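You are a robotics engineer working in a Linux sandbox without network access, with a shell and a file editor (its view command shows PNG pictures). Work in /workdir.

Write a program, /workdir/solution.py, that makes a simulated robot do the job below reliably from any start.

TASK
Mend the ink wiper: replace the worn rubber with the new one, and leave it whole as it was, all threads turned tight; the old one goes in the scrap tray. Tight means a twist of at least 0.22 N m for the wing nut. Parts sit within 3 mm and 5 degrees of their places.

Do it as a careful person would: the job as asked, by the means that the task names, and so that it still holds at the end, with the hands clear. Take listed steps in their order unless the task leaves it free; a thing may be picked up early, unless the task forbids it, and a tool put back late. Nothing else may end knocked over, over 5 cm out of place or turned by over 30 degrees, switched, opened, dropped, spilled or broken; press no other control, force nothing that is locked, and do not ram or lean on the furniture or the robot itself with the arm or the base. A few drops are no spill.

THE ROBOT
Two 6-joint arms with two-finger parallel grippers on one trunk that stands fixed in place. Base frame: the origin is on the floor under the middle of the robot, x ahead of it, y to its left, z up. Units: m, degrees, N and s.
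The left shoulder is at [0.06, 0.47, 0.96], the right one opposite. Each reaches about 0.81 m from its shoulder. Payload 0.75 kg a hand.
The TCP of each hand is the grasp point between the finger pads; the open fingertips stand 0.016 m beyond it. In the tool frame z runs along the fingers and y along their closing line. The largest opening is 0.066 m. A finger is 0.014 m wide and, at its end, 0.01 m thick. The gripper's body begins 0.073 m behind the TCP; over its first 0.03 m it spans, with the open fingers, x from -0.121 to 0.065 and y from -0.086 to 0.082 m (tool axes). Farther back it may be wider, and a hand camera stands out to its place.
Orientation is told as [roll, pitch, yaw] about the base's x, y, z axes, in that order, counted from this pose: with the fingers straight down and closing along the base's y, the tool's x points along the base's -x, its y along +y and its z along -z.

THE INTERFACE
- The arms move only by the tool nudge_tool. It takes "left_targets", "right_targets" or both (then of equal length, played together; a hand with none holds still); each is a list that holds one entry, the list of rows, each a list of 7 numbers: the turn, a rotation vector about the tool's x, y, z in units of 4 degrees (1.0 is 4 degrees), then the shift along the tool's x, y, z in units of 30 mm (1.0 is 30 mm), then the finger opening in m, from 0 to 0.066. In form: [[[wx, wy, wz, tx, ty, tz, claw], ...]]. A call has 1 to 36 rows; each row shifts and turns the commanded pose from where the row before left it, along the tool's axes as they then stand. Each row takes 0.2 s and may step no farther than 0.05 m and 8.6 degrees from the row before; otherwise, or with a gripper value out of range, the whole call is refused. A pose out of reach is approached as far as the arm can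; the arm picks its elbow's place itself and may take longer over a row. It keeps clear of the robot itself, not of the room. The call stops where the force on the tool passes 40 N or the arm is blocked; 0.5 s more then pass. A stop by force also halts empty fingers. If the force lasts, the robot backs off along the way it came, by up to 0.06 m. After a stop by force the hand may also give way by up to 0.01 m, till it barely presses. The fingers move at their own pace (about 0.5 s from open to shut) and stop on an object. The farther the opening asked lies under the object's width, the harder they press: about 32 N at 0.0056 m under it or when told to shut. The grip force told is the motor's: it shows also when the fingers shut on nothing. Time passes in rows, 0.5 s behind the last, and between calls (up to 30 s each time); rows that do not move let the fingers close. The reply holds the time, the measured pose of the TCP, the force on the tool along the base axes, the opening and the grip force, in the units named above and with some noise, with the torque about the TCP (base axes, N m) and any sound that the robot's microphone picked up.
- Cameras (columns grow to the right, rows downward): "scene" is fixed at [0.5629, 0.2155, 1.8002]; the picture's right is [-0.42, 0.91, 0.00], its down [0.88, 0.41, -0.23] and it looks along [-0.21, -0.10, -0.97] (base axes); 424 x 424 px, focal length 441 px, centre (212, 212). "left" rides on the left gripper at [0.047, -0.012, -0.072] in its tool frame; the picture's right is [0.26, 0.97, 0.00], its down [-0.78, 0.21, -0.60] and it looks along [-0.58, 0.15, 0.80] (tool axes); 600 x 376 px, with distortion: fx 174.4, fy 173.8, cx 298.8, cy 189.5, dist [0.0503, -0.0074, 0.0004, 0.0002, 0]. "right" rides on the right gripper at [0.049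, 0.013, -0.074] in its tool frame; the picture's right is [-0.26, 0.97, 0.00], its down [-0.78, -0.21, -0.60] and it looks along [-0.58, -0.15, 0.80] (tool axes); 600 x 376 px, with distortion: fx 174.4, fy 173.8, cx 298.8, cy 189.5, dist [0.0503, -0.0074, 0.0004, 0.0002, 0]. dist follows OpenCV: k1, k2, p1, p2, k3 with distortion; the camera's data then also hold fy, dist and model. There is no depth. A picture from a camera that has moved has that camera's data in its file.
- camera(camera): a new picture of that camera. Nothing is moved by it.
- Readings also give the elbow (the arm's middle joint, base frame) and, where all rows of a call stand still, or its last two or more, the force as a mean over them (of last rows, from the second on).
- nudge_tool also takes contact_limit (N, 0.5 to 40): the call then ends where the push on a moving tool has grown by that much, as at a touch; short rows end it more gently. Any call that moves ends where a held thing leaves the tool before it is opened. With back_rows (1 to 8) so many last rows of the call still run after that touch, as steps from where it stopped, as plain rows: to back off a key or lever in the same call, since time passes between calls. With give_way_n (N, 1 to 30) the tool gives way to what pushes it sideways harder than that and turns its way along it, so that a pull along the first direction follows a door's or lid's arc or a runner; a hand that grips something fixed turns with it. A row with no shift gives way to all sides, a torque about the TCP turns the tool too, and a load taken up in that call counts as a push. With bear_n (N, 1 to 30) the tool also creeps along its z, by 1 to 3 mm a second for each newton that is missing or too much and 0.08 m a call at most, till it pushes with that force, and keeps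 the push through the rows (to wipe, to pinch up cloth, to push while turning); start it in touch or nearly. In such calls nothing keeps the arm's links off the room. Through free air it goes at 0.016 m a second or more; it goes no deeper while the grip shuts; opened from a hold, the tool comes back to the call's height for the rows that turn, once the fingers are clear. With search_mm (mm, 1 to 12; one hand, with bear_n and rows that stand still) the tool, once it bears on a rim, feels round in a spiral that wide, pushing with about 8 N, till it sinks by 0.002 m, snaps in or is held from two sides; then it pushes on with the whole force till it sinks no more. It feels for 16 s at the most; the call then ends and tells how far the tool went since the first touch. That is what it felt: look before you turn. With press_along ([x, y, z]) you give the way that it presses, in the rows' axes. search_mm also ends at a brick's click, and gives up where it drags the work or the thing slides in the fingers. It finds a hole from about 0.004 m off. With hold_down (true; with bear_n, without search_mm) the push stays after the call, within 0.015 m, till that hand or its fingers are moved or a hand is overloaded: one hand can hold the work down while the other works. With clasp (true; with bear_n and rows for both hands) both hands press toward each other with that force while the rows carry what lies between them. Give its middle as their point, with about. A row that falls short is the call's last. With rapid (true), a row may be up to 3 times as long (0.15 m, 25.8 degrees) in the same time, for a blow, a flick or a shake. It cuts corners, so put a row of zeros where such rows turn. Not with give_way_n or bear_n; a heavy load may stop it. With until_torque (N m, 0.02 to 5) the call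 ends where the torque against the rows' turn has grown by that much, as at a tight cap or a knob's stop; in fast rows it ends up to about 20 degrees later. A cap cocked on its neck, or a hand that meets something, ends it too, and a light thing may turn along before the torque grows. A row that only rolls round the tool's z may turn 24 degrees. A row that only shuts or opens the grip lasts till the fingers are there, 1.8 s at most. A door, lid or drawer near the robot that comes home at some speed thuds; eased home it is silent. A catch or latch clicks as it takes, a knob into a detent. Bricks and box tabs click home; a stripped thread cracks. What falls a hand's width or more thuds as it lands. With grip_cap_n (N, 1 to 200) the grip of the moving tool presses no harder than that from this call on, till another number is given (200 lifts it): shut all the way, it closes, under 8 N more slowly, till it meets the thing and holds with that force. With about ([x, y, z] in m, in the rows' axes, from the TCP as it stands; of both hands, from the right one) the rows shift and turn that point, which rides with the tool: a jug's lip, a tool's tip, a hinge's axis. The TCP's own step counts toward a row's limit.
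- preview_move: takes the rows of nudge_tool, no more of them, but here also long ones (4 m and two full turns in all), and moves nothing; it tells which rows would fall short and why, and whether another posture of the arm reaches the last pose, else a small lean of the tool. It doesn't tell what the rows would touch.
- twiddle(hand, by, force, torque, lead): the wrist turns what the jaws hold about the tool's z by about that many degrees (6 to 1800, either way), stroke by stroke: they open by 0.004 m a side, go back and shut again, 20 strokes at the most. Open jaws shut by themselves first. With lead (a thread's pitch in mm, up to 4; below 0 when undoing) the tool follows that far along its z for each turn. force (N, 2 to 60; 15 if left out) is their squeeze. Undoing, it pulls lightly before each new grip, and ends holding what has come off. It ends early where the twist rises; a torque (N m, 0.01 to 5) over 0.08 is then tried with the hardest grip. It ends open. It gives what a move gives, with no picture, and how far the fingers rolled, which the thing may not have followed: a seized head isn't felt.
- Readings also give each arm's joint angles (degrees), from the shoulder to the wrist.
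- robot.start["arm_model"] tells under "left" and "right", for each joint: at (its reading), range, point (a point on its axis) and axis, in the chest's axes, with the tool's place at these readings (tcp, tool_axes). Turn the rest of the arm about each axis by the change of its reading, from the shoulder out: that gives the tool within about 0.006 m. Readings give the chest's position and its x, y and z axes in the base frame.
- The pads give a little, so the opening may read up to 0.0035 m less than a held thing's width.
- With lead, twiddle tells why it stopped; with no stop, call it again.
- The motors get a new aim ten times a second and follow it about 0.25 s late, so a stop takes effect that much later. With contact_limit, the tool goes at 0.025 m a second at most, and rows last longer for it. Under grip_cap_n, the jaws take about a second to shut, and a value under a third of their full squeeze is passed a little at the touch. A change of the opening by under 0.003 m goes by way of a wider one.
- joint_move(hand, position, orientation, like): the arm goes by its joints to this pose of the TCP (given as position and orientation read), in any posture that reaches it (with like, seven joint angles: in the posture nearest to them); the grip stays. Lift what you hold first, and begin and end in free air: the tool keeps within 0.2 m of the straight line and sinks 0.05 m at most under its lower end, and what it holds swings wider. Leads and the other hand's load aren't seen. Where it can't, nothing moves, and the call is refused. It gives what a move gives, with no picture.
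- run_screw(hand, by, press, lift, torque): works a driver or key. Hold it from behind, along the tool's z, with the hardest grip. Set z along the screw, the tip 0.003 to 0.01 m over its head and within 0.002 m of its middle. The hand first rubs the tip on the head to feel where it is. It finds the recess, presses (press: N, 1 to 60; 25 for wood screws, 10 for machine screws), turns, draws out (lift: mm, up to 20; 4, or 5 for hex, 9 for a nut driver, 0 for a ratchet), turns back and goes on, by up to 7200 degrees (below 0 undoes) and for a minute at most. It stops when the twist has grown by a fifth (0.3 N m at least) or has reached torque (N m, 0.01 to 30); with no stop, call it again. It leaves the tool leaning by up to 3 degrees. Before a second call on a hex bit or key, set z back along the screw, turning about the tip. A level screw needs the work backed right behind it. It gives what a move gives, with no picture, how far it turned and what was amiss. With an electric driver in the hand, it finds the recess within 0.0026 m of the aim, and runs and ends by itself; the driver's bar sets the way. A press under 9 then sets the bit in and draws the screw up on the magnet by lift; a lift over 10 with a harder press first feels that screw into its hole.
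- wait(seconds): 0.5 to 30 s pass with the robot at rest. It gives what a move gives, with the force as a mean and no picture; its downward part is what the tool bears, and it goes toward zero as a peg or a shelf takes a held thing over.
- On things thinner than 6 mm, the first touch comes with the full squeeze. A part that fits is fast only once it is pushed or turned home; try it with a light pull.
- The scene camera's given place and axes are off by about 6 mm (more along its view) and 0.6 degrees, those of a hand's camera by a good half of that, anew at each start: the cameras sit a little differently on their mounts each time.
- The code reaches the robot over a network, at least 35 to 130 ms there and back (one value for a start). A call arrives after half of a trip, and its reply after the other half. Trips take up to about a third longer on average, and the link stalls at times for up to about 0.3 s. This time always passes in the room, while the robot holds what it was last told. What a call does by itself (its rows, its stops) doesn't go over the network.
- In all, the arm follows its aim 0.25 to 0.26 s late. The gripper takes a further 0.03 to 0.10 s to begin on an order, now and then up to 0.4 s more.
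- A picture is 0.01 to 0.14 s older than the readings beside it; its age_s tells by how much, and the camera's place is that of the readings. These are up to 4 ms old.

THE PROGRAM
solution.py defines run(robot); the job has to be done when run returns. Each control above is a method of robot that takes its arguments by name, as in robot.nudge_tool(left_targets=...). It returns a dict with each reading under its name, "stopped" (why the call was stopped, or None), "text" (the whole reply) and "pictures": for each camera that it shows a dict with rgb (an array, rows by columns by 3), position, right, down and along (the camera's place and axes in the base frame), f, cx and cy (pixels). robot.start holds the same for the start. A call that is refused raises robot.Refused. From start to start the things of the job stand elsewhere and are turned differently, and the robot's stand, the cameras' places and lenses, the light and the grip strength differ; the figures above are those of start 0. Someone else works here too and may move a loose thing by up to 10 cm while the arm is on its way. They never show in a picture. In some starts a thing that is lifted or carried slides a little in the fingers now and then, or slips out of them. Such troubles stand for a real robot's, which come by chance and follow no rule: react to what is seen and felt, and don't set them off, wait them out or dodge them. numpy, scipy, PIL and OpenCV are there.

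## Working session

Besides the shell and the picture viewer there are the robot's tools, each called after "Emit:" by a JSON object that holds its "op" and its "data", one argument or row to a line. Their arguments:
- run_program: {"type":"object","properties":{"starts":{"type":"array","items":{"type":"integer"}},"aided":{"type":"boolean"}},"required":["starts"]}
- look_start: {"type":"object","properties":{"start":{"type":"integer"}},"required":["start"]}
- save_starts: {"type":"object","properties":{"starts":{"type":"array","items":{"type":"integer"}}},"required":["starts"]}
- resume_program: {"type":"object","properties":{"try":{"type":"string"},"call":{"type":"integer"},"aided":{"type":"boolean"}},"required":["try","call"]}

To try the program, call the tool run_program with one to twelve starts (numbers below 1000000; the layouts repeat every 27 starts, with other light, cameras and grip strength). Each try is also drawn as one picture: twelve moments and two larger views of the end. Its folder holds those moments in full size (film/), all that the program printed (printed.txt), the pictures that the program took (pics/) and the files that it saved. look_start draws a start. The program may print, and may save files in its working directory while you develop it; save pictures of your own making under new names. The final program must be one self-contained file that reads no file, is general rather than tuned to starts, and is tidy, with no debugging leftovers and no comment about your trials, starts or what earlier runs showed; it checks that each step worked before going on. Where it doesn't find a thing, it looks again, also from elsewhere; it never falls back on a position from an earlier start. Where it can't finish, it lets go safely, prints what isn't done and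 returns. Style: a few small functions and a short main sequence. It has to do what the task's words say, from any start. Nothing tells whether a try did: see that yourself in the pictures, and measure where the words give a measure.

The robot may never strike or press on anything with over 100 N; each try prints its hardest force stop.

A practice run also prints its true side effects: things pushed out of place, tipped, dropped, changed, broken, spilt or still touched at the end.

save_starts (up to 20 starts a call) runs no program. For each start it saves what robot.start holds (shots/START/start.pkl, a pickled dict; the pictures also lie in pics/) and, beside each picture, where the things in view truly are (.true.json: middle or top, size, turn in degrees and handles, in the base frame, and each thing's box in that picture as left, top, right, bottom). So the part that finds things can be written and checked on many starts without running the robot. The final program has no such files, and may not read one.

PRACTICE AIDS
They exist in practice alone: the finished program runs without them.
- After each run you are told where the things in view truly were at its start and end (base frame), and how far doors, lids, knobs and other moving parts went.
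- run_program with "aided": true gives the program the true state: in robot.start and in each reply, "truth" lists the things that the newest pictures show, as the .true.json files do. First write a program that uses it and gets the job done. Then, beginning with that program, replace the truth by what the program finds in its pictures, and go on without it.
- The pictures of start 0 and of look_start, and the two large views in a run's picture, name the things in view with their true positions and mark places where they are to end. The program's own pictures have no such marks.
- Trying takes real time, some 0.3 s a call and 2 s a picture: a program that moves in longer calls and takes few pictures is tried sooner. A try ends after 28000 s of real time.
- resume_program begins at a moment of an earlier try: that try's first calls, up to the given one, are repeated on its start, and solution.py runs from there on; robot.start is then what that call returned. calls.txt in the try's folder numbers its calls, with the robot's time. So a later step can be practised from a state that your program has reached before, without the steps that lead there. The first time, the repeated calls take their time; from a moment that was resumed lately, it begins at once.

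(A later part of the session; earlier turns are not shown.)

```bash
cd /workdir/dev; wc -l p*.py; cat p1_base.py p2_vision.py
```

```text
   83 p1_base.py
  265 p2_vision.py
   57 p2b_fingers.py
   67 p2c_nut.py
  281 p3_arm.py
  197 p4_bench.py
  142 p5_plan.py
  244 p6_job.py
  127 p7_nuts.py
  137 p8_main.py
   60 plansim.py
 1660 total
"""Mend the ink wiper: nuts off, bar off, worn rubber to the tray, new rubber on, bar on, nuts tight."""
from collections import namedtuple
from itertools import product

import cv2
import numpy as np
from scipy.ndimage import map_coordinates
from scipy.spatial.transform import Rotation

# ---------------------------------------------------------------- frames


def frame(rot=np.eye(3), at=(0, 0, 0)):
    T = np.eye(4)
    T[:3, :3], T[:3, 3] = rot, at
    return T


def shift(x=0, y=0, z=0):
    return frame(at=(x, y, z))


def turn(axes, degrees):
    return frame(Rotation.from_euler(axes, degrees, degrees=True).as_matrix())


def twist(v):
    return frame(Rotation.from_rotvec(v[3:]).as_matrix(), v[:3])


def rotvec(T):
    return Rotation.from_matrix(T[:3, :3]).as_rotvec()


def inv(T):
    return frame(T[:3, :3].T, -T[:3, :3].T @ T[:3, 3])


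def apply(T, points):
    return np.asarray(points) @ T[:3, :3].T + T[:3, 3]


def unit(v):
    return v / np.maximum(np.linalg.norm(v, axis=-1, keepdims=True), 1e-12)


def heading(T):
    return np.degrees(np.arctan2(T[1, 0], T[0, 0]))


def gap(A, B):
    return np.linalg.norm(A[:3, 3] - B[:3, 3])


def angle(A, B):
    return np.degrees(np.linalg.norm(rotvec(inv(A) @ B)))


def wrap(degrees):
    return (degrees + 180) % 360 - 180


def flat(T, height):
    """The level pose at this height that lies under or over a pose."""
    return shift(*T[:2, 3], height) @ turn('z', heading(T))


def blend(A, B, part):
    return frame(A[:3, :3] @ Rotation.from_rotvec(part * rotvec(inv(A) @ B)).as_matrix(),
                 A[:3, 3] + part * (B[:3, 3] - A[:3, 3]))


DOWN = frame(np.diag([-1.0, 1.0, -1.0]))


class Trouble(Exception):
    """A step could not be done."""


class NoWay(Trouble):
    """There is no room or reach for a move."""


# ---------------------------------------------------------------- the parts, as boxes
# Each has x along its length, y toward the handle's grip, and its origin underneath, between the studs.

Box = namedtuple('Box', 'low high stuff radius hole', defaults=(0.0, 0.0))
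BENCH = 0.75
STUD, STUD_TOP = 0.055, 0.033
BED, THICK = 0.010, 0.008
SEATED, FREE, PITCH = 0.026, 0.032, 0.001  # a nut's height when tight and when off its thread
HANDLE = [Box((-.09, -.0135, 0), (.09, .031, BED), 'wood'),
          Box((-.09, .014, BED), (-.02, .031, .018), 'wood'),
          Box((.02, .014, BED), (.09, .031, .018), 'wood'),
          Box((-.09, .031, 0), (.09, .061, .028), 'wood', radius=.005),
          *(Box((x - .003, -.003, BED), (x + .003, .003, STUD_TOP), 'stud') for x in (-STUD, STUD))]
WORN = [Box((-.09, -.0365, 0), (.09, .0135, THICK), 'worn')]
NEW = [Box((-.09, -.0365, 0), (.09, .0135, THICK), 'new', hole=.0035)]
BAR = [Box((-.09, -.013, 0), (.09, .013, THICK), 'steel', hole=.0035)]
NUT = [Box((-.016, -.016, 0), (.016, .016, .02), 'nut')]
HELD_NUT = [Box((-.008, -.008, 0), (.008, .008, .01), 'nut'), Box((-.017, -.003, .004), (.017, .003, .021), 'nut')]
TRAY = [Box((-.115, -.055, 0), (.115, .055, .004), 'red'),
        *(Box((-.115, y - .002, 0), (.115, y + .002, .03), 'red') for y in (-.053, .053)),
        *(Box((x - .002, -.055, 0), (x + .002, .055, .03), 'red') for x in (-.113, .113))]
BOARD = [Box((-.11, -.08, 0), (.11, .08, .008), 'bench'),
         *(Box((x - .0055, -.053, .008), (x + .0055, .053, .018), 'ridge') for x in (-.076, .076))]
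RING = np.array([(np.cos(a), np.sin(a), 0) for a in np.arange(16) * np.pi / 8])
UNDRAWN = ('stud', 'nut')  # their boxes only hide what is behind them
# Rough colour of the top and of the sides.
COLOURS = {'bench': [(115, 112, 108)] * 2, 'wood': [(220, 155, 100), (120, 80, 45)],
           'worn': [(245, 150, 55), (140, 70, 20)], 'new': [(80, 165, 105), (40, 95, 58)],
           'steel': [(235, 230, 228), (115, 100, 90)], 'red': [(200, 80, 75), (130, 40, 40)],
           'ridge': [(240, 200, 150), (140, 100, 60)], 'stud': [(np.nan,) * 3] * 2, 'nut': [(200, np.nan, 40)] * 2}


def placed(boxes, x=0, y=0, z=0):
    return [b._replace(low=np.add(b.low, (x, y, z)), high=np.add(b.high, (x, y, z))) for b in boxes]


# ---------------------------------------------------------------- pictures


class View:
    """A picture with its lens, and with the camera's place in the base frame."""

    def __init__(self, picture):
        self.rgb = picture['rgb'].astype(np.float32)
        self.focal = np.array([picture['f'], picture.get('fy', picture['f'])])
        self.centre = np.array([picture['cx'], picture['cy']])
        self.dist = np.array(picture.get('dist', np.zeros(5)), float)
        axes = np.array([picture['right'], picture['down'], picture['along']]).T
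        self.pose = frame(Rotation.from_matrix(axes).as_matrix(), picture['position'])
        self.clear = np.ones(self.rgb.shape[:2], np.float32)

    def pixels(self, points):
        """Where points of the base frame show."""
        p = apply(inv(self.pose), points)
        x, y = (p[..., i] / np.maximum(p[..., 2], 1e-3) for i in (0, 1))
        k1, k2, p1, p2, k3 = self.dist
        r = np.minimum(x * x + y * y, 6)
        g = 1 + r * (k1 + r * (k2 + r * k3))
        bent = [x * g + 2 * p1 * x * y + p2 * (r + 2 * x * x), y * g + p1 * (r + 2 * y * y) + 2 * p2 * x * y]
        return np.stack(bent, -1) * self.focal + self.centre

    def rays(self, pixels):
        lens = np.array([[self.focal[0], 0, self.centre[0]], [0, self.focal[1], self.centre[1]], [0, 0, 1]])
        flat = cv2.undistortPointsIter(np.asarray(pixels, float).reshape(-1, 1, 2), lens, self.dist,
                                       None, None, (cv2.TERM_CRITERIA_COUNT, 12, 0)).reshape(-1, 2)
        return unit(np.c_[flat, np.ones(len(flat))] @ self.pose[:3, :3].T)

    def on_plane(self, pixels, plane):
        """Where these pixels lie on the x-y plane of a frame, in that frame."""
        eye, rays = apply(inv(plane), self.pose[:3, 3]), self.rays(pixels) @ plane[:3, :3]
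        return eye - rays * (eye[2] / rays[:, 2:])

    def shows(self, pixels):
        return sample(self.clear, pixels) > .99


def sample(image, pixels):
    if image.ndim == 3:
        return np.stack([sample(image[..., c], pixels) for c in range(image.shape[2])], -1)
    return map_coordinates(image, [pixels[..., 1], pixels[..., 0]], order=1)


def cast(bodies, eye, rays):
    """The distance at which each ray meets a box of these (boxes, pose) pairs, and the colour there."""
    far = np.full(len(rays), np.inf)
    colour = np.tile(np.array(COLOURS['bench'][0], float), (len(rays), 1))
    for boxes, pose in bodies:
        start, ways = apply(inv(pose), eye), rays @ pose[:3, :3] + 1e-12
        for box in boxes:
            a = (np.add(box.low, .3 * box.radius) - start) / ways
            b = (np.subtract(box.high, .3 * box.radius) - start) / ways
            entry = np.minimum(a, b)
            near = entry.max(1)
            hit = (near > 0) & (near < np.maximum(a, b).min(1)) & (near < far)
            far[hit] = near[hit]
            colour[hit] = np.array(COLOURS[box.stuff], float)[(entry.argmax(1)[hit] != 2).astype(int)]
            x, y, _ = (start + ways * near[:, None]).T
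            colour[hit & (np.hypot(np.abs(x) - STUD, y) < box.hole)] = 40
    return far, colour


def box_edges(box, eye, spacing):
    """Points along the edges of a box that face the eye, each with its edge's direction."""
    corners = np.array([np.add(box.low, box.radius), np.subtract(box.high, box.radius)])
    faces = np.array([eye < corners[0], eye > corners[1]])
    for x in (-STUD, STUD) if box.hole else ():
        yield np.c_[RING * box.hole + (x, 0, box.high[2]), np.roll(RING, 4, 0)]
    for axis in range(3):
        i, j = (axis + 1) % 3, (axis + 2) % 3
        along = np.arange(corners[0, axis] + .002, corners[1, axis] - .0015, spacing / (1 if axis == 0 else 2))
        for a, b in ((0, 0), (0, 1), (1, 0), (1, 1)):
            seen = int(faces[a, i]) + int(faces[b, j])
            if seen == 0 or (seen == 2 and box.radius) or not len(along):
                continue
            points, way, out = np.zeros((len(along), 3)), np.eye(3)[axis], np.zeros(3)
            points[:, axis], points[:, i], points[:, j] = along, corners[a, i], corners[b, j]
            out[i], out[j] = 2 * a - 1, 2 * b - 1
            side = unit(np.cross(way, points[0] - eye))
            yield np.c_[points + box.radius * side * np.sign(side @ out), np.tile(way, (len(along), 1))]


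def across(view, points, ways):
    """The pixels of edge points, and the direction across each edge in the picture."""
    pixels = view.pixels(points)
    run = unit(view.pixels(points + 1e-4 * ways) - pixels)
    return pixels, np.c_[run[:, 1], -run[:, 0]]


def expected_edges(view, boxes, pose, others):
    """A body's visible edge points with their edges' directions, the change of colour across each, and its weight."""
    eye, bodies = view.pose[:3, 3], [(boxes, pose), *others]
    found = np.vstack([np.c_[e, np.full(len(e), box.radius)] for box in boxes if box.stuff not in UNDRAWN
                       for e in box_edges(box, apply(inv(pose), eye), .003)])
    points = apply(pose, found[:, :3])
    pixels, normals = across(view, points, found[:, 3:6] @ pose[:3, :3].T)
    distance = np.linalg.norm(points - eye, axis=1)
    free = cast(bodies, eye, unit(points - eye))[0] > distance - .002 - found[:, 6]
    free &= view.shows(pixels - 3 * normals) & view.shows(pixels + 3 * normals)
    slack = (.5 * found[:, 6] * view.focal[0] / distance)[free, None]  # a rounded edge lies off its box's
    found, pixels, normals = found[free], pixels[free], normals[free]
    if not len(found):
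        return found, normals, np.zeros((0, 3)), np.zeros(0)
    a, b, c, d = (cast(bodies, eye, view.rays(pixels + (k + np.sign(k) * slack) * normals))[1] for k in (-3, -1.2, 1.2, 3))
    keep = np.abs(c - b).sum(1) > 1
    alone = np.where(np.abs(a - b).sum(1) + np.abs(d - c).sum(1) < 1, 1, .4)
    return found[keep], normals[keep], (c - b)[keep], alone[keep]


def snap(view, pixels, normals, change, reach):
    """The offset from each pixel to the likeliest step of the expected kind, and whether there is one."""
    probe = change - .8 * change.mean(1, keepdims=True)
    probe /= (probe * change).sum(1, keepdims=True)
    steps = np.arange(-reach - 2, reach + 2.01, .5)
    profile = (sample(view.rgb, pixels[:, None] + normals[:, None] * steps[:, None]) * probe[:, None]).sum(2)
    rise, steps = profile[:, 4:] - profile[:, :-4], steps[2:-2]
    peak = (rise[:, 1:-1] >= rise[:, :-2]) & (rise[:, 1:-1] > rise[:, 2:])
    score = np.where(peak, rise[:, 1:-1] * np.exp(-.5 * (steps[1:-1] / reach) ** 2), 0)
    n, k = np.arange(len(pixels)), score.argmax(1) + 1
    a, b, c = rise[n, k - 1], rise[n, k], rise[n, k + 1]
    offset = steps[k] + .25 * (a - c) / np.minimum(a - 2 * b + c, -1e-9)
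    return offset, (score.max(1) > .12) & view.shows(pixels + normals * offset[:, None])


def settle(misses, scatter, weights, scale, x):
    """Robust least squares for a small twist x, kept near zero by its likely scatter."""
    for _ in range(4):
        miss = misses(x)
        slope = np.stack([(misses(x + d) - miss) / 1e-6 for d in 1e-6 * np.eye(len(x))], 1)
        w = weights / (1 + (miss / scale) ** 2) ** 2 / max(scale, 1) ** 2
        normal = slope.T @ (slope * w[:, None]) + np.diag(1 / np.square(scatter))
        x = x - np.linalg.solve(normal, slope.T @ (w * miss) + x / np.square(scatter))
    return x, misses(x), np.sqrt(np.diag(np.linalg.inv(normal)))


Fit = namedtuple('Fit', 'pose share count doubt')
# How far a body may be off its guess, along and about its axes; its height and tilt are known more or less well.
UNSURE, FAIR, SURE = ((.01, .01, z, tilt, tilt, .1) for z, tilt in ((.01, .1), (.003, .015), (.0006, .003)))


def fit_edges(view, boxes, guess, others, scatter):
    """Refine a body's pose by its edges; share tells how many were met, of those along it and across it alike."""
    x = np.zeros(6)
    for reach in (8, 8, 6, 4, 3, 2, 2):
        edges, normals, change, alone = expected_edges(view, boxes, guess @ twist(x), others)
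        points, lengthwise = edges[:, :3], edges[:, 3] == 1
        if len(points) < 12:
            return Fit(guess, 0, 0, np.ones(6))
        pixels = view.pixels(apply(guess @ twist(x), points))
        offset, met = snap(view, pixels, normals, change, reach)
        pixels += normals * offset[:, None]
        x, miss, doubt = settle(lambda v: ((view.pixels(apply(guess @ twist(v), points)) - pixels) * normals).sum(1),
                                scatter, met * alone, reach / 2.5, x)
    good = met & (np.abs(miss) < 1)
    shares = [np.average(good[kind], weights=alone[kind]) if kind.sum() > 5 else .3 for kind in (lengthwise, ~lengthwise)]
    return Fit(guess @ twist(x), np.mean(shares), int(good.sum()), doubt)


def plan(view, plane, half, grain):
    """The picture as seen from straight above a plane (rows along its y), and where it is known."""
    x, y = np.meshgrid(*(np.arange(-h, h + grain / 2, grain) for h in np.broadcast_to(half, 2)))
    points = apply(plane, np.stack([x, y, 0 * x], -1))
    pixels = view.pixels(points)
    ahead = unit(points - view.pose[:3, 3]) @ view.pose[:3, 2] > .4
    return sample(view.rgb, pixels), view.shows(pixels) & ahead


def kinds(rgb, known, grain):
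    """Masks of the colours that matter, judged against the grey of the bench."""
    level = rgb.mean(-1)
    dull = known & (np.ptp(rgb, axis=-1) < .3 * level) & (level > 30) & (level < 200)
    grey = np.median(rgb[dull], 0) if dull.sum() > 30 else np.full(3, 110.)
    r, g, b = np.moveaxis(rgb * grey.mean() / grey, -1, 0)
    warm = (r - b > .2 * r + 8) & (g - b > .28 * (r - b)) & (r > .9 * g)
    ground = cv2.morphologyEx(r, cv2.MORPH_OPEN, np.ones((int(.011 / grain) * 2 + 1,) * 2))
    masks = {'ridge': (r > 1.2 * ground + 8) & (r > 1.05 * b) & (g > .72 * r) & (g < 1.05 * r),
             'wood': warm, 'worn': warm, 'new': g - np.maximum(r, .9 * b) > .14 * g + 4,
             'red': (r - b > .25 * r + 8) & ~warm & (r > 1.3 * g),
             'steel': (level > min(1.35 * grey.mean(), 225)) & (np.abs(r - b) < .2 * r + 8) & (g < 1.1 * r)}
    return {name: mask & known for name, mask in masks.items()}


def stencil(boxes, degrees, grain):
    """For each stuff, where a turned body shows it from above; 'rim' is a band around the body."""
    n = int(.125 / grain)
    x, y = np.meshgrid(*[np.arange(-n, n + 1) * grain] * 2)
    p = np.stack([x, y], -1) @ turn('z', degrees)[:2, :2]
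    tops, rim = {}, np.zeros(x.shape, bool)
    for box in sorted(boxes, key=lambda b: b.high[2]):
        outside = np.maximum(box.low[:2] - p, p - box.high[:2]).max(-1)
        tops = {stuff: mask & (outside > 0) for stuff, mask in tops.items()}
        tops[box.stuff] = tops.get(box.stuff, False) | (outside <= 0)
        rim |= outside < .01
    return tops, rim & ~np.any(list(tops.values()), 0)


def search(view, boxes, plane, reach, swing, grain=.002):
    """Slide and turn a body's outline over a plane to where the colours match; the pose and the match."""
    boxes = [b for b in boxes if b.stuff not in (*UNDRAWN, 'bench')]
    height = max(b.high[2] for b in boxes) - .002
    rgb, known = plan(view, plane @ shift(z=height), np.add(reach, int(.125 / grain) * grain), grain)
    masks, best = kinds(rgb, known, grain), (-1, None)
    coloured = np.any([masks[b.stuff] for b in boxes if b.stuff != 'steel'] or [masks['steel']], 0)
    for degrees in np.arange(-swing, swing + 1, 4.0):
        tops, rim = stencil(boxes, degrees, grain)
        layers = [(1. * masks[stuff] - (known & ~masks[stuff] & ~masks['new']), top) for stuff, top in tops.items()]
        layers.append((-1. * coloured, rim))
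        score = sum(cv2.matchTemplate(a.astype(np.float32), b.astype(np.float32), cv2.TM_CCORR) for a, b in layers)
        row, column = np.unravel_index(score.argmax(), score.shape)
        x, y = (np.array([column, row]) - (np.array(score.shape[::-1]) - 1) / 2) * grain
        match = score.max() / sum(top.sum() for top in tops.values())
        if match > best[0]:
            best = match, plane @ shift(x, y) @ turn('z', degrees)
    return best[1], best[0]


def right_way_round(view, pose):
    """Of the two ways that a rubber may lie in its outline, the one that has its holes on the dark spots."""
    level = cv2.GaussianBlur(view.rgb[..., 1], (0, 0), .7)
    patch = np.vstack([RING * r for r in (0, .002, .004, .006)])

    def darkness(way):
        around = [sample(level, view.pixels(apply(way, patch + (x, 0, THICK)))) + 1 for x in (-STUD, STUD)]
        return sum(1 - a.min() / np.median(a[-16:]) for a in around if a.min() > 1)

    return max(pose, pose @ shift(y=NEW[0].low[1] + NEW[0].high[1]) @ turn('z', 180), key=darkness)
```

```bash
cd /workdir/dev; cat p2b_fingers.py p2c_nut.py p3_arm.py
```

```text
# ---------------------------------------------------------------- the fingers in the hand's own pictures
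# Points of one finger in the tool frame, in mm, with y counted from its pad.

FINGER_EDGES = [((-.8, 0, 16), (6.8, 0, 16), (0, 0, 1), 8),  # from, to, outward, samples
                ((-2.8, .2, 13.7), (-22.4, 5.5, -41.5), (-1, 0, 0), 24),
                ((8.4, 2.8, 13.8), (13.5, 13.9, -11.5), (1, 0, 0), 14)]
FINGER_HULLS = [[(-2.5, 0, 16.5), (8.5, 0, 16.5), (8.5, 2.5, 16.5), (14, 15, -11), (-23, 5, -42), (-23, 20, -42),
                 (15, 0, -30), (15, 20, -30)],
                [(x, y, z) for y in (14, 46) for x, z in ((5, -12), (14, -16), (18, -23), (19, -31), (-23, -45))],
                [(x, y, z) for y in (0, 46) for x, z in ((15, -30), (-23, -42), (-23, -75), (15, -58))]]


def both_fingers(points, width):
    points = np.asarray(points) / 1000 + (0, .508 * width - .0001, 0)
    return points, points * (1, -1, 1)


def finger_edges(view, width):
    """Outline points of the fingers, their pixels, and the outward directions there (view in the tool frame)."""
    line = np.vstack([np.linspace(a, b, n) for a, b, _, n in FINGER_EDGES])
    ways = np.vstack([np.tile(np.subtract(b, a), (n, 1)) for a, b, _, n in FINGER_EDGES])
    outward = np.vstack([np.tile(out, (n, 1)) for _, _, out, n in FINGER_EDGES * 2])
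    points = np.vstack(both_fingers(line, width))
    pixels, normals = across(view, points, unit(np.vstack([ways, ways * (1, -1, 1)])))
    sense = np.sign(((view.pixels(points + 1e-4 * outward) - pixels) * normals).sum(1, keepdims=True))
    return points, pixels, normals * sense


def find_mount(shots, told):
    """The camera's true pose on the hand, from (view, finger opening) pairs; and the share of edges met."""
    offsets = np.stack(np.meshgrid(*[np.arange(-.0135, .014, .0015)] * 3), -1).reshape(-1, 1, 3)
    score = 0
    for view, width in shots:
        view.pose = told
        points, _, normals = finger_edges(view, width)
        level, pixels = np.log(cv2.GaussianBlur(view.rgb.max(2), (0, 0), 1.5) + 20), view.pixels(points - offsets)
        score += np.minimum(sample(level, pixels + 3 * normals) - sample(level, pixels - 3 * normals), .5).sum(1)
    guess, x = shift(*offsets[score.argmax(), 0]) @ told, np.zeros(6)
    for reach in (5, 4, 3, 2, 2):
        marks, met = [], []
        for view, width in shots:
            view.pose = guess @ twist(x)
            points, pixels, normals = finger_edges(view, width)
            offset, seen = snap(view, pixels, normals, np.full((len(points), 3), 70.), reach)
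            pixels += normals * offset[:, None]
            marks.append((view, points, pixels, normals))
            met.extend(seen & (sample(view.rgb, pixels - 2.5 * normals).max(1) < 120))
        x, miss, _ = settle(lambda v: np.concatenate([((w.pixels(apply(w.pose @ inv(guess @ twist(v)), p)) - q) * n).sum(1)
                                                      for w, p, q, n in marks]),
                            np.repeat([.004, .006], 3), 4. * np.array(met), reach / 4, x)
    return guess @ twist(x), np.mean(np.array(met) & (np.abs(miss) < .7))


def mask_fingers(view, tool, width):
    for hull in FINGER_HULLS:
        for points in both_fingers(hull, width):
            cv2.fillConvexPoly(view.clear, cv2.convexHull(view.pixels(apply(tool, points)).round().astype(np.int32)), 0)
# ---------------------------------------------------------------- a wing nut, by its outline
# Its origin is under the hub, and its x runs along the wings.

WING = np.array([(r, y, z) for r, z in ((4, 4.5), (7, 8), (11, 20), (16, 18.7), (16, 12), (13.6, 7.7))
                 for y in (-1.5, 1.5)]) / 1000
NUT_HULLS = [np.vstack([RING * .0073 + (0, 0, z) for z in (.0016, .0092)]), WING, WING * (-1, 1, 1)]
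NUT_HOLE = RING * .0024 + (0, 0, .008)


def grid(shape):
    return np.mgrid[:shape[0], :shape[1]][::-1].reshape(2, -1).T


def brass(view, pose, reach, others):
    """Around a place: the corner pixel, and +1 where brass shows, -1 where not, 0 where that cannot be told."""
    around = view.pixels(apply(pose, np.vstack([RING * (reach + .024) + (0, 0, z) for z in (-.004, .028)])))
    low = np.clip(around.min(0), 0, np.subtract(view.clear.shape[::-1], 8)).astype(int)
    high = np.clip(around.max(0), low + 8, view.clear.shape[::-1]).astype(int)
    window = np.s_[low[1]:high[1], low[0]:high[0]]
    r, g, b = np.moveaxis(view.rgb[window], -1, 0)
    yellow = np.log((np.minimum(r, g) + 100) / (b + 100))
    behind = cast(others, view.pose[:3, 3], view.rays(grid(r.shape) + low))[1].reshape(*r.shape, 3)
    wood, orange = (cv2.dilate(1. * (behind[..., 0] > k * behind[..., 2]), np.ones((5, 5))) > 0 for k in (1.5, 4))
    plain, votes = (view.clear[window] > 0) & ~orange, np.zeros(r.shape, np.float32)
    peak = np.sort(yellow * plain, None)[-int(min(nut_area(view, pose), r.size) / 2)]
    for region, usual in ((plain & ~wood, 0), (plain & wood, .2)):
        ground = np.percentile(yellow[region], 40) if region.sum() > 200 else usual
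        strength = (yellow[region] - ground) / np.clip(peak - ground, .16, .45)
        votes[region] = np.clip((strength - .5) / .3, np.where(g[region] > 245, -.3, -1), 1)
    return low, votes


def nut_outline(view, pose, low, shape, zoom=1):
    image = np.zeros(shape, np.uint8)
    for hull, ink in (*((h, 1) for h in NUT_HULLS), (NUT_HOLE, 0)):
        corners = ((view.pixels(apply(pose, hull)) - low + .5) * zoom - .5) * 16
        cv2.fillConvexPoly(image, cv2.convexHull(corners.round().astype(np.int32)), ink, shift=4)
    return image


def nut_area(view, pose):
    return max(nut_outline(view, pose, view.pixels(pose[:3, 3]) - 60, (484, 484), 4).sum() / 16, 2)


def fit_nut(view, guess, reach, swing, others, free=(0, 1, 5)):
    """Slide and turn a nut on its plane, then trim the free parts of its pose; share tells how well it matches."""
    low, votes = brass(view, guess, reach, others)
    spots = np.vstack([view.on_plane(grid(votes.shape) + low, guess), np.zeros(3)])
    spots = spots[np.hypot(*spots[:, :2].T) <= reach]
    pixels, (top, start) = view.pixels(apply(guess, spots)) - low, (-np.inf, guess)
    for degrees in np.arange(-swing, swing + 1, 10):
        outline = nut_outline(view, guess @ turn('z', degrees), view.pixels(guess[:3, 3]) - 60, (121, 121))
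        score = sample(cv2.filter2D(votes, -1, outline.astype(np.float32), borderType=cv2.BORDER_CONSTANT), pixels)
        if score.max() > top:
            top, start = score.max(), guess @ shift(*spots[score.argmax()]) @ turn('z', degrees)
    fine = cv2.resize(votes, None, fx=4, fy=4)

    def overlap(v):
        return (fine * nut_outline(view, start @ twist(v), low, fine.shape, 4)).sum() / 16

    x, steps = np.zeros(6), np.diag([.001] * 3 + [.08] * 3)[list(free)]
    top = overlap(x)
    for size in (2, 2, 1, 1, 1, .5, .5, .25, .25, .12, .12):
        for step in np.vstack([steps, -steps]) * size:
            if (value := overlap(x + step)) > top:
                top, x = value, x + step
    return Fit(start @ twist(x), top / nut_area(view, start @ twist(x)), top, None)
# ---------------------------------------------------------------- the arms

OPEN = .066
JOINTS = [0, 1, 3, 4, 5, 6]
NIMBLE = [0, 4, 5]  # the joints with little play: base, wrist pitch and roll
PLAY = np.radians([.1, .7, .3, .1, .2, .15])  # how far a command must lead each joint before it moves
STIFFNESS = np.array([43, 265, 227, 10, 37, 10])  # N m per radian
HANG = np.array([0, 10.5, 5.5, 0, 0, 0])  # each joint hangs under its command as if the tool bore so many N
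WRIST, TIP = .2, .016  # from the wrist to the TCP, and on to the fingertips
SPAN, REACH = .606, .59  # from the shoulder to the wrist: stretched out, and as far as is used
ROLL = 166
KEEP_OUT = ((.09, .255), (WRIST, .232))  # for the hand's body and the wrist: how far behind the TCP, and the least x
FRICTION, TOUCH = 3, 7.5  # N: what the joints' friction reads as, and the reading that means a touch
CRUISE = BENCH + .085


class Arm:
    """One arm with its camera: kinematics, latest readings, and moves that take up the play of the joints."""

    def __init__(self, robot, side):
        self.robot, self.side = robot, side
        model = robot.start['arm_model'][side]
        chest = frame(np.transpose(robot.start['chest axes']), robot.start['chest position'])
        self.tool = chest @ frame(Rotation.from_matrix(np.transpose(model['tool_axes'])).as_matrix(), model['tcp'])
        axes = unit(np.array(model['axis'])[JOINTS] @ chest[:3, :3].T)
        self.signs = np.where([1, 0, 0, 0, 0, 1], np.sign(axes[:, 2]), 1)  # base and roll count anticlockwise
        self.axes, self.zero = axes * self.signs[:, None], np.radians(model['at'])[JOINTS] * self.signs
        self.points = apply(chest, np.array(model['point'])[JOINTS])
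        self.axes[5], self.points[5] = -self.tool[:3, 2], self.tool[:3, 3]  # so that its rows are pure rolls
        self.shoulder = self.points[1]
        self.skew, self.offset = np.eye(3), np.zeros(3)  # from the pose as read to the true one
        self.bias = np.zeros(6)  # how much more each joint has lately been found to hang
        self.opening, self.anchored, self.calibrated, self.adrift = OPEN, False, False, True
        self.held, self.hold = None, None  # what the fingers hold, and its pose in the tool frame
        self.snags = []  # poses at which the present step has gone wrong
        self.note(robot.start)
        self.command = self.q + self.sag(self.q)
        self.mount = inv(self.pose) @ View(robot.start['pictures'][side]).pose

    def forward(self, q):
        """The tool's pose as read at these joint angles, and its Jacobian."""
        T, lines = np.eye(4), []
        for point, axis, change in zip(self.points, self.axes, q - self.zero):
            lines.append((apply(T, point), T[:3, :3] @ axis))
            T = T @ shift(*point) @ twist(np.r_[0, 0, 0, axis * change]) @ shift(*-point)
        T = T @ self.tool
        points, axes = np.swapaxes(lines, 0, 1)
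        return T, np.c_[np.cross(axes, T[:3, 3] - points), axes].T

    def solve(self, pose, q):
        """The joint angles for a true pose, found from q on."""
        read = frame(self.skew.T @ pose[:3, :3], pose[:3, 3] - self.offset)
        for _ in range(40):
            T, jacobian = self.forward(q)
            miss = np.r_[read[:3, 3] - T[:3, 3], rotvec(read @ inv(T))]
            if np.abs(miss).max() < 1e-5:
                return q
            step = np.linalg.solve(jacobian.T @ jacobian + 1e-6 * np.eye(6), jacobian.T @ miss)
            q = q + step * min(1, .3 / np.abs(step).max())
        raise Trouble(f'the {self.side} arm cannot reach {pose[:3, 3].round(2)}')

    def wrist(self, poses):
        """From the shoulder to the wrist, for true poses of the tool."""
        return poses[..., :3, 3] - self.offset - WRIST * poses[..., :3, 2] @ self.skew - self.shoulder

    def forearm(self, poses):
        """The forearm's direction in the tool's axes, and the distance from the shoulder to the wrist."""
        wrist = self.wrist(poses)
        length = np.linalg.norm(wrist, axis=-1, keepdims=True)
        dip = np.arccos(np.minimum(length / SPAN, 1)) - np.arcsin(wrist[..., 2:] / length)
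        way = np.concatenate([unit(wrist[..., :2]) * np.cos(dip), -np.sin(dip)], -1) @ self.skew.T
        return (way[..., None] * poses[..., :3, :3]).sum(-2), length[..., 0]

    def roll_for(self, poses):
        """About what the last joint reads at these poses; at 0 the camera is on the shoulder's side."""
        way = self.forearm(poses)[0]
        return np.degrees(np.arctan2(-way[..., 1], -way[..., 0]))

    def rolled(self, pose, roll):
        return pose @ turn('z', self.roll_for(pose) - roll)

    def room(self, poses):
        """How much nearer to the robot's trunk the hand could come."""
        x, lean = poses[..., 0, 3] - self.offset[0], poses[..., :3, 2] @ self.skew[:, 0]
        return np.min([x - behind * lean - least for behind, least in KEEP_OUT], 0)

    def effort(self, poses):
        """0 at poses where the arm works with ease, more near its limits, and infinite where it should not go."""
        (way, length), roll, room = self.forearm(shift(z=.03) @ poses), np.abs(self.roll_for(poses)), self.room(poses)
        effort = np.maximum(length - .56, 0) * 40 + np.maximum(roll - 130, 0) / 60 + np.maximum(.03 - room, 0) * 40
        for snag in self.snags:
            distance = np.linalg.norm(poses[..., :2, 3] - snag[:2, 3], axis=-1)
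            effort = effort + .3 * (distance < .05) + ((distance < .012) & (poses[..., :3, 0] @ snag[:3, 0] > .97))
        return np.where((length < REACH) & (way[..., 2] < .94) & (roll < ROLL) & (room > 0), effort, np.inf)

    def toward(self, pose, height):
        """The pose at this height over another, drawn in or out as far as the arm's reach asks."""
        pose = shift(max(-self.room(pose), 0), 0, height - pose[2, 3]) @ pose
        wrist = self.wrist(pose)
        excess = np.linalg.norm(wrist[:2]) - np.sqrt((REACH + .006) ** 2 - wrist[2] ** 2)
        return shift(*-unit(wrist[:2]) * max(excess, 0)) @ pose

    @property
    def aside(self):
        return shift(.26, .52 * np.sign(self.shoulder[1]), 1.02) @ turn('z', 20 * np.sign(self.shoulder[1])) @ DOWN

    @property
    def pose(self):
        return frame(self.skew @ self.read[:3, :3], self.read[:3, 3] + self.offset)

    @property
    def load(self):
        return self.held.weight if self.held else 0

    @property
    def push(self):
        return self.reply[self.side + '_wrist_force'][2] + self.load

    @property
    def roll(self):
        return np.degrees(self.q[5])

    def anchor(self, seen, known):
        """Correct the readings so that a thing seen at one pose comes to lie at the other."""
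        true = known @ inv(seen) @ self.pose
        self.skew, self.offset = true[:3, :3] @ self.read[:3, :3].T, true[:3, 3] - self.read[:3, 3]

    def sag(self, q, push=0):
        """How far the command must lead the joints to carry the arm and its load, and to push down with this force."""
        return self.forward(q)[1][2] * (HANG + self.load - push) / STIFFNESS + self.bias

    def note(self, reply):
        self.reply, side = reply, self.side
        self.read = shift(*reply[side + '_position']) @ turn('xyz', reply[side + '_orientation']) @ DOWN
        self.width = reply[side + '_width']
        self.q = self.solve(self.pose, np.radians(reply[side + '_joint angles'])[JOINTS] * self.signs)

    def send(self, commands, opening=None, **options):
        """Play a chain of joint commands, one row each; tell whether a torque limit ended it."""
        self.opening = self.opening if opening is None else opening
        aims = [self.forward(q)[0] for q in [self.command, *commands]]
        steps = [inv(a) @ b for a, b in zip(aims, aims[1:])]
        rows = [[*(np.degrees(rotvec(s)) / 4).tolist(), *(s[:3, 3] / .03).tolist(), float(self.opening)] for s in steps]
        before = self.q
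        for first in range(0, len(rows), 36):
            self.note(self.robot.nudge_tool(**{self.side + '_targets': [rows[first:first + 36]]}, **options))
            self.command = commands[first:first + 36][-1]
            if stopped := self.reply['stopped']:
                self.command, self.adrift = self.q, True
                if 'until_torque' not in options:
                    raise Trouble(f'the {self.side} arm was stopped: {stopped}')
                return True
        if self.push < (FRICTION + TOUCH) / 2 and (not self.held.mounted if self.held else self.opening):
            self.learn(before, commands)
        return False

    def learn(self, q, commands):
        """Compare where a free move from q should have left the joints with where it has."""
        for aim in commands - self.sag(self.q):
            q = np.clip(q, aim - PLAY, aim + PLAY)
        self.bias[1:3] = np.clip(self.bias + .3 * np.clip(q - self.q, -.017, .017), -.02, .02)[1:3]

    def stow(self):
        """Go aside, and there set the command outright: at the start and after a stop it is only roughly known."""
        if self.pose[2, 3] < CRUISE + .02:
            self.go(self.toward(self.pose, CRUISE + .04), pace=.02)
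        self.go(self.aside, pace=.04)
        command = self.solve(self.aside, self.q)
        read = self.forward(command)[0]
        rpy = Rotation.from_matrix((read @ inv(DOWN))[:3, :3]).as_euler('xyz', degrees=True)
        self.note(self.robot.joint_move(hand=self.side, position=read[:3, 3].tolist(), orientation=rpy.tolist(),
                                        like=self.reply[self.side + '_joint angles']))
        self.command, self.adrift, self.bias = command, False, np.zeros(6)

    def go(self, target, opening=None, pace=.03):
        """Move in a straight line, rolling the wrist the way that its range allows."""
        first = self.pose
        roll = self.roll + wrap(self.roll_for(first) - self.roll) - self.roll_for(target)
        last = target @ turn('z', -roll)
        count = int(max(gap(first, last) / pace, angle(first, last) / 6, (angle(first, last) + abs(roll)) / 7.5)) + 1
        q, lead, commands = self.q, np.clip(self.command - self.q - self.sag(self.q), -PLAY, PLAY), []
        for part in np.arange(1, count + 1) / count:
            before, q = q, self.solve(blend(first, last, part) @ turn('z', part * roll), q)
            q[5] = np.clip(q[5], -3, 3)
            lead = np.clip(lead + 4 * (q - before), -PLAY, PLAY)
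            commands.append(q + lead + self.sag(q))
        self.send([(self.command + commands[0]) / 2, *commands, commands[-1]], opening)

    def travel(self, target, opening=None, height=CRUISE):
        """Go to a pose by way of a height that clears everything on the bench."""
        if gap(self.pose, shift(*target[:2, 3], self.pose[2, 3])) > .01 or angle(self.pose, target) > 10:
            if self.pose[2, 3] < height - .008:
                self.go(self.toward(self.pose, height), pace=.02)
            if target[2, 3] < height - .008:
                self.go(self.toward(target, height), opening)
        self.go(target, opening)

    def aim(self, goal):
        """The tool's pose that puts what it holds at a level goal, leaning as it does now."""
        held = self.pose @ self.hold
        return goal @ inv(flat(held, held[2, 3])) @ self.pose

    def miss(self, target):
        """How far the tool is off a pose, in x, y and heading."""
        return np.r_[target[:2, 3] - self.pose[:2, 3], rotvec(target @ inv(self.pose))[2]]

    def steer(self, target, rise=0):
        """One small step: the stiff joints make the rise, and the nimble ones bring the tool over the target."""
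        jacobian, sag = self.forward(self.q)[1], self.sag(self.q)
        step = np.linalg.solve(jacobian, [0, 0, rise, 0, 0, 0])
        step[NIMBLE] += np.linalg.solve(jacobian[np.ix_([0, 1, 5], NIMBLE)], self.miss(target))
        way = np.where(step < 0, -1, 1)
        lead = (self.command - self.q - sag) * way
        lead = np.where(np.isin(range(6), NIMBLE), np.clip(lead, -2 * PLAY, 2 * PLAY), lead if rise else 0)
        lead = np.maximum(lead, np.minimum(lead + 5 * np.abs(step), PLAY))
        command = self.q + step + lead * way + sag
        count = int(np.abs(command - self.command).max() / .07) + 1
        self.send([self.command + (command - self.command) * (k + 1) / count for k in range(count)])

    def centre(self, target, within=.0004):
        for _ in range(4):
            if (np.abs(self.miss(target)) < (within, within, 15 * within)).all():
                break
            self.steer(target)

    def creep(self, target, pace=.003):
        """Rise or sink to a pose in small steps; tell whether the tool came down on something before it."""
        way, lost = np.sign(target[2, 3] - self.pose[2, 3]), 0
        while (left := (target[2, 3] - self.pose[2, 3]) * way) > .0007:
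            before, step = self.pose[2, 3], np.clip(left, .0015, pace)
            self.steer(target, step * way)
            lost = max(0, lost + step - 1.5 * (self.pose[2, 3] - before) * way)
            if way < 0 and lost > .002 and self.push > TOUCH:
                return True
            if lost > .02:
                raise Trouble(f'something holds the {self.side} hand back')
        return False

    def alight(self, target, within=.0004):
        """Get to a pose closely from just over it; tell whether the tool was held up well short of it."""
        for _ in range(3):
            if abs(target[2, 3] - self.pose[2, 3]) > .0015 and self.creep(target):
                return self.pose[2, 3] > target[2, 3] + .004
            self.centre(target, within)
        return False

    def press(self, force):
        """Press down with this force from where the tool stands, or with none let it rest there."""
        self.send([self.q + self.sag(self.q, force and force + FRICTION)] * (2 if force else 1))

    def grip(self, opening):
        """Take all push off the tool, then shut or open the fingers."""
        self.held = None
        self.press(0)
        self.send([self.command], opening)

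    def spin(self, roll, opening, pace=22, **options):
        """Set the fingers, then roll the last joint to this angle; tell whether a torque limit ended that."""
        rolls = np.linspace(self.command[5], np.radians(roll), int(abs(roll - self.roll) / (pace - 1)) + 2)
        return self.send([np.r_[self.command[:5], r] for r in rolls], opening, **options)

    def face(self, target, opening):
        """Roll the last joint till the tool is turned like this pose."""
        self.spin(self.roll + self.roll_for(target) - self.roll_for(self.pose), opening)

    def look(self):
        view = View(self.robot.camera(camera=self.side)['pictures'][self.side])
        view.pose = self.pose @ self.mount
        mask_fingers(view, self.pose, self.width)
        return view

    def calibrate(self):
        """Find where the camera sits, by the fingers at three openings."""
        shots = []
        for opening in (.025, .045, OPEN):
            self.send([self.command] * 2, opening)
            shots.append((self.look(), self.width))
            shots[-1][0].clear[:] = 1
        mount, share = find_mount(shots, self.mount)
        if share > .6:
            self.mount, self.calibrated = mount, True
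```

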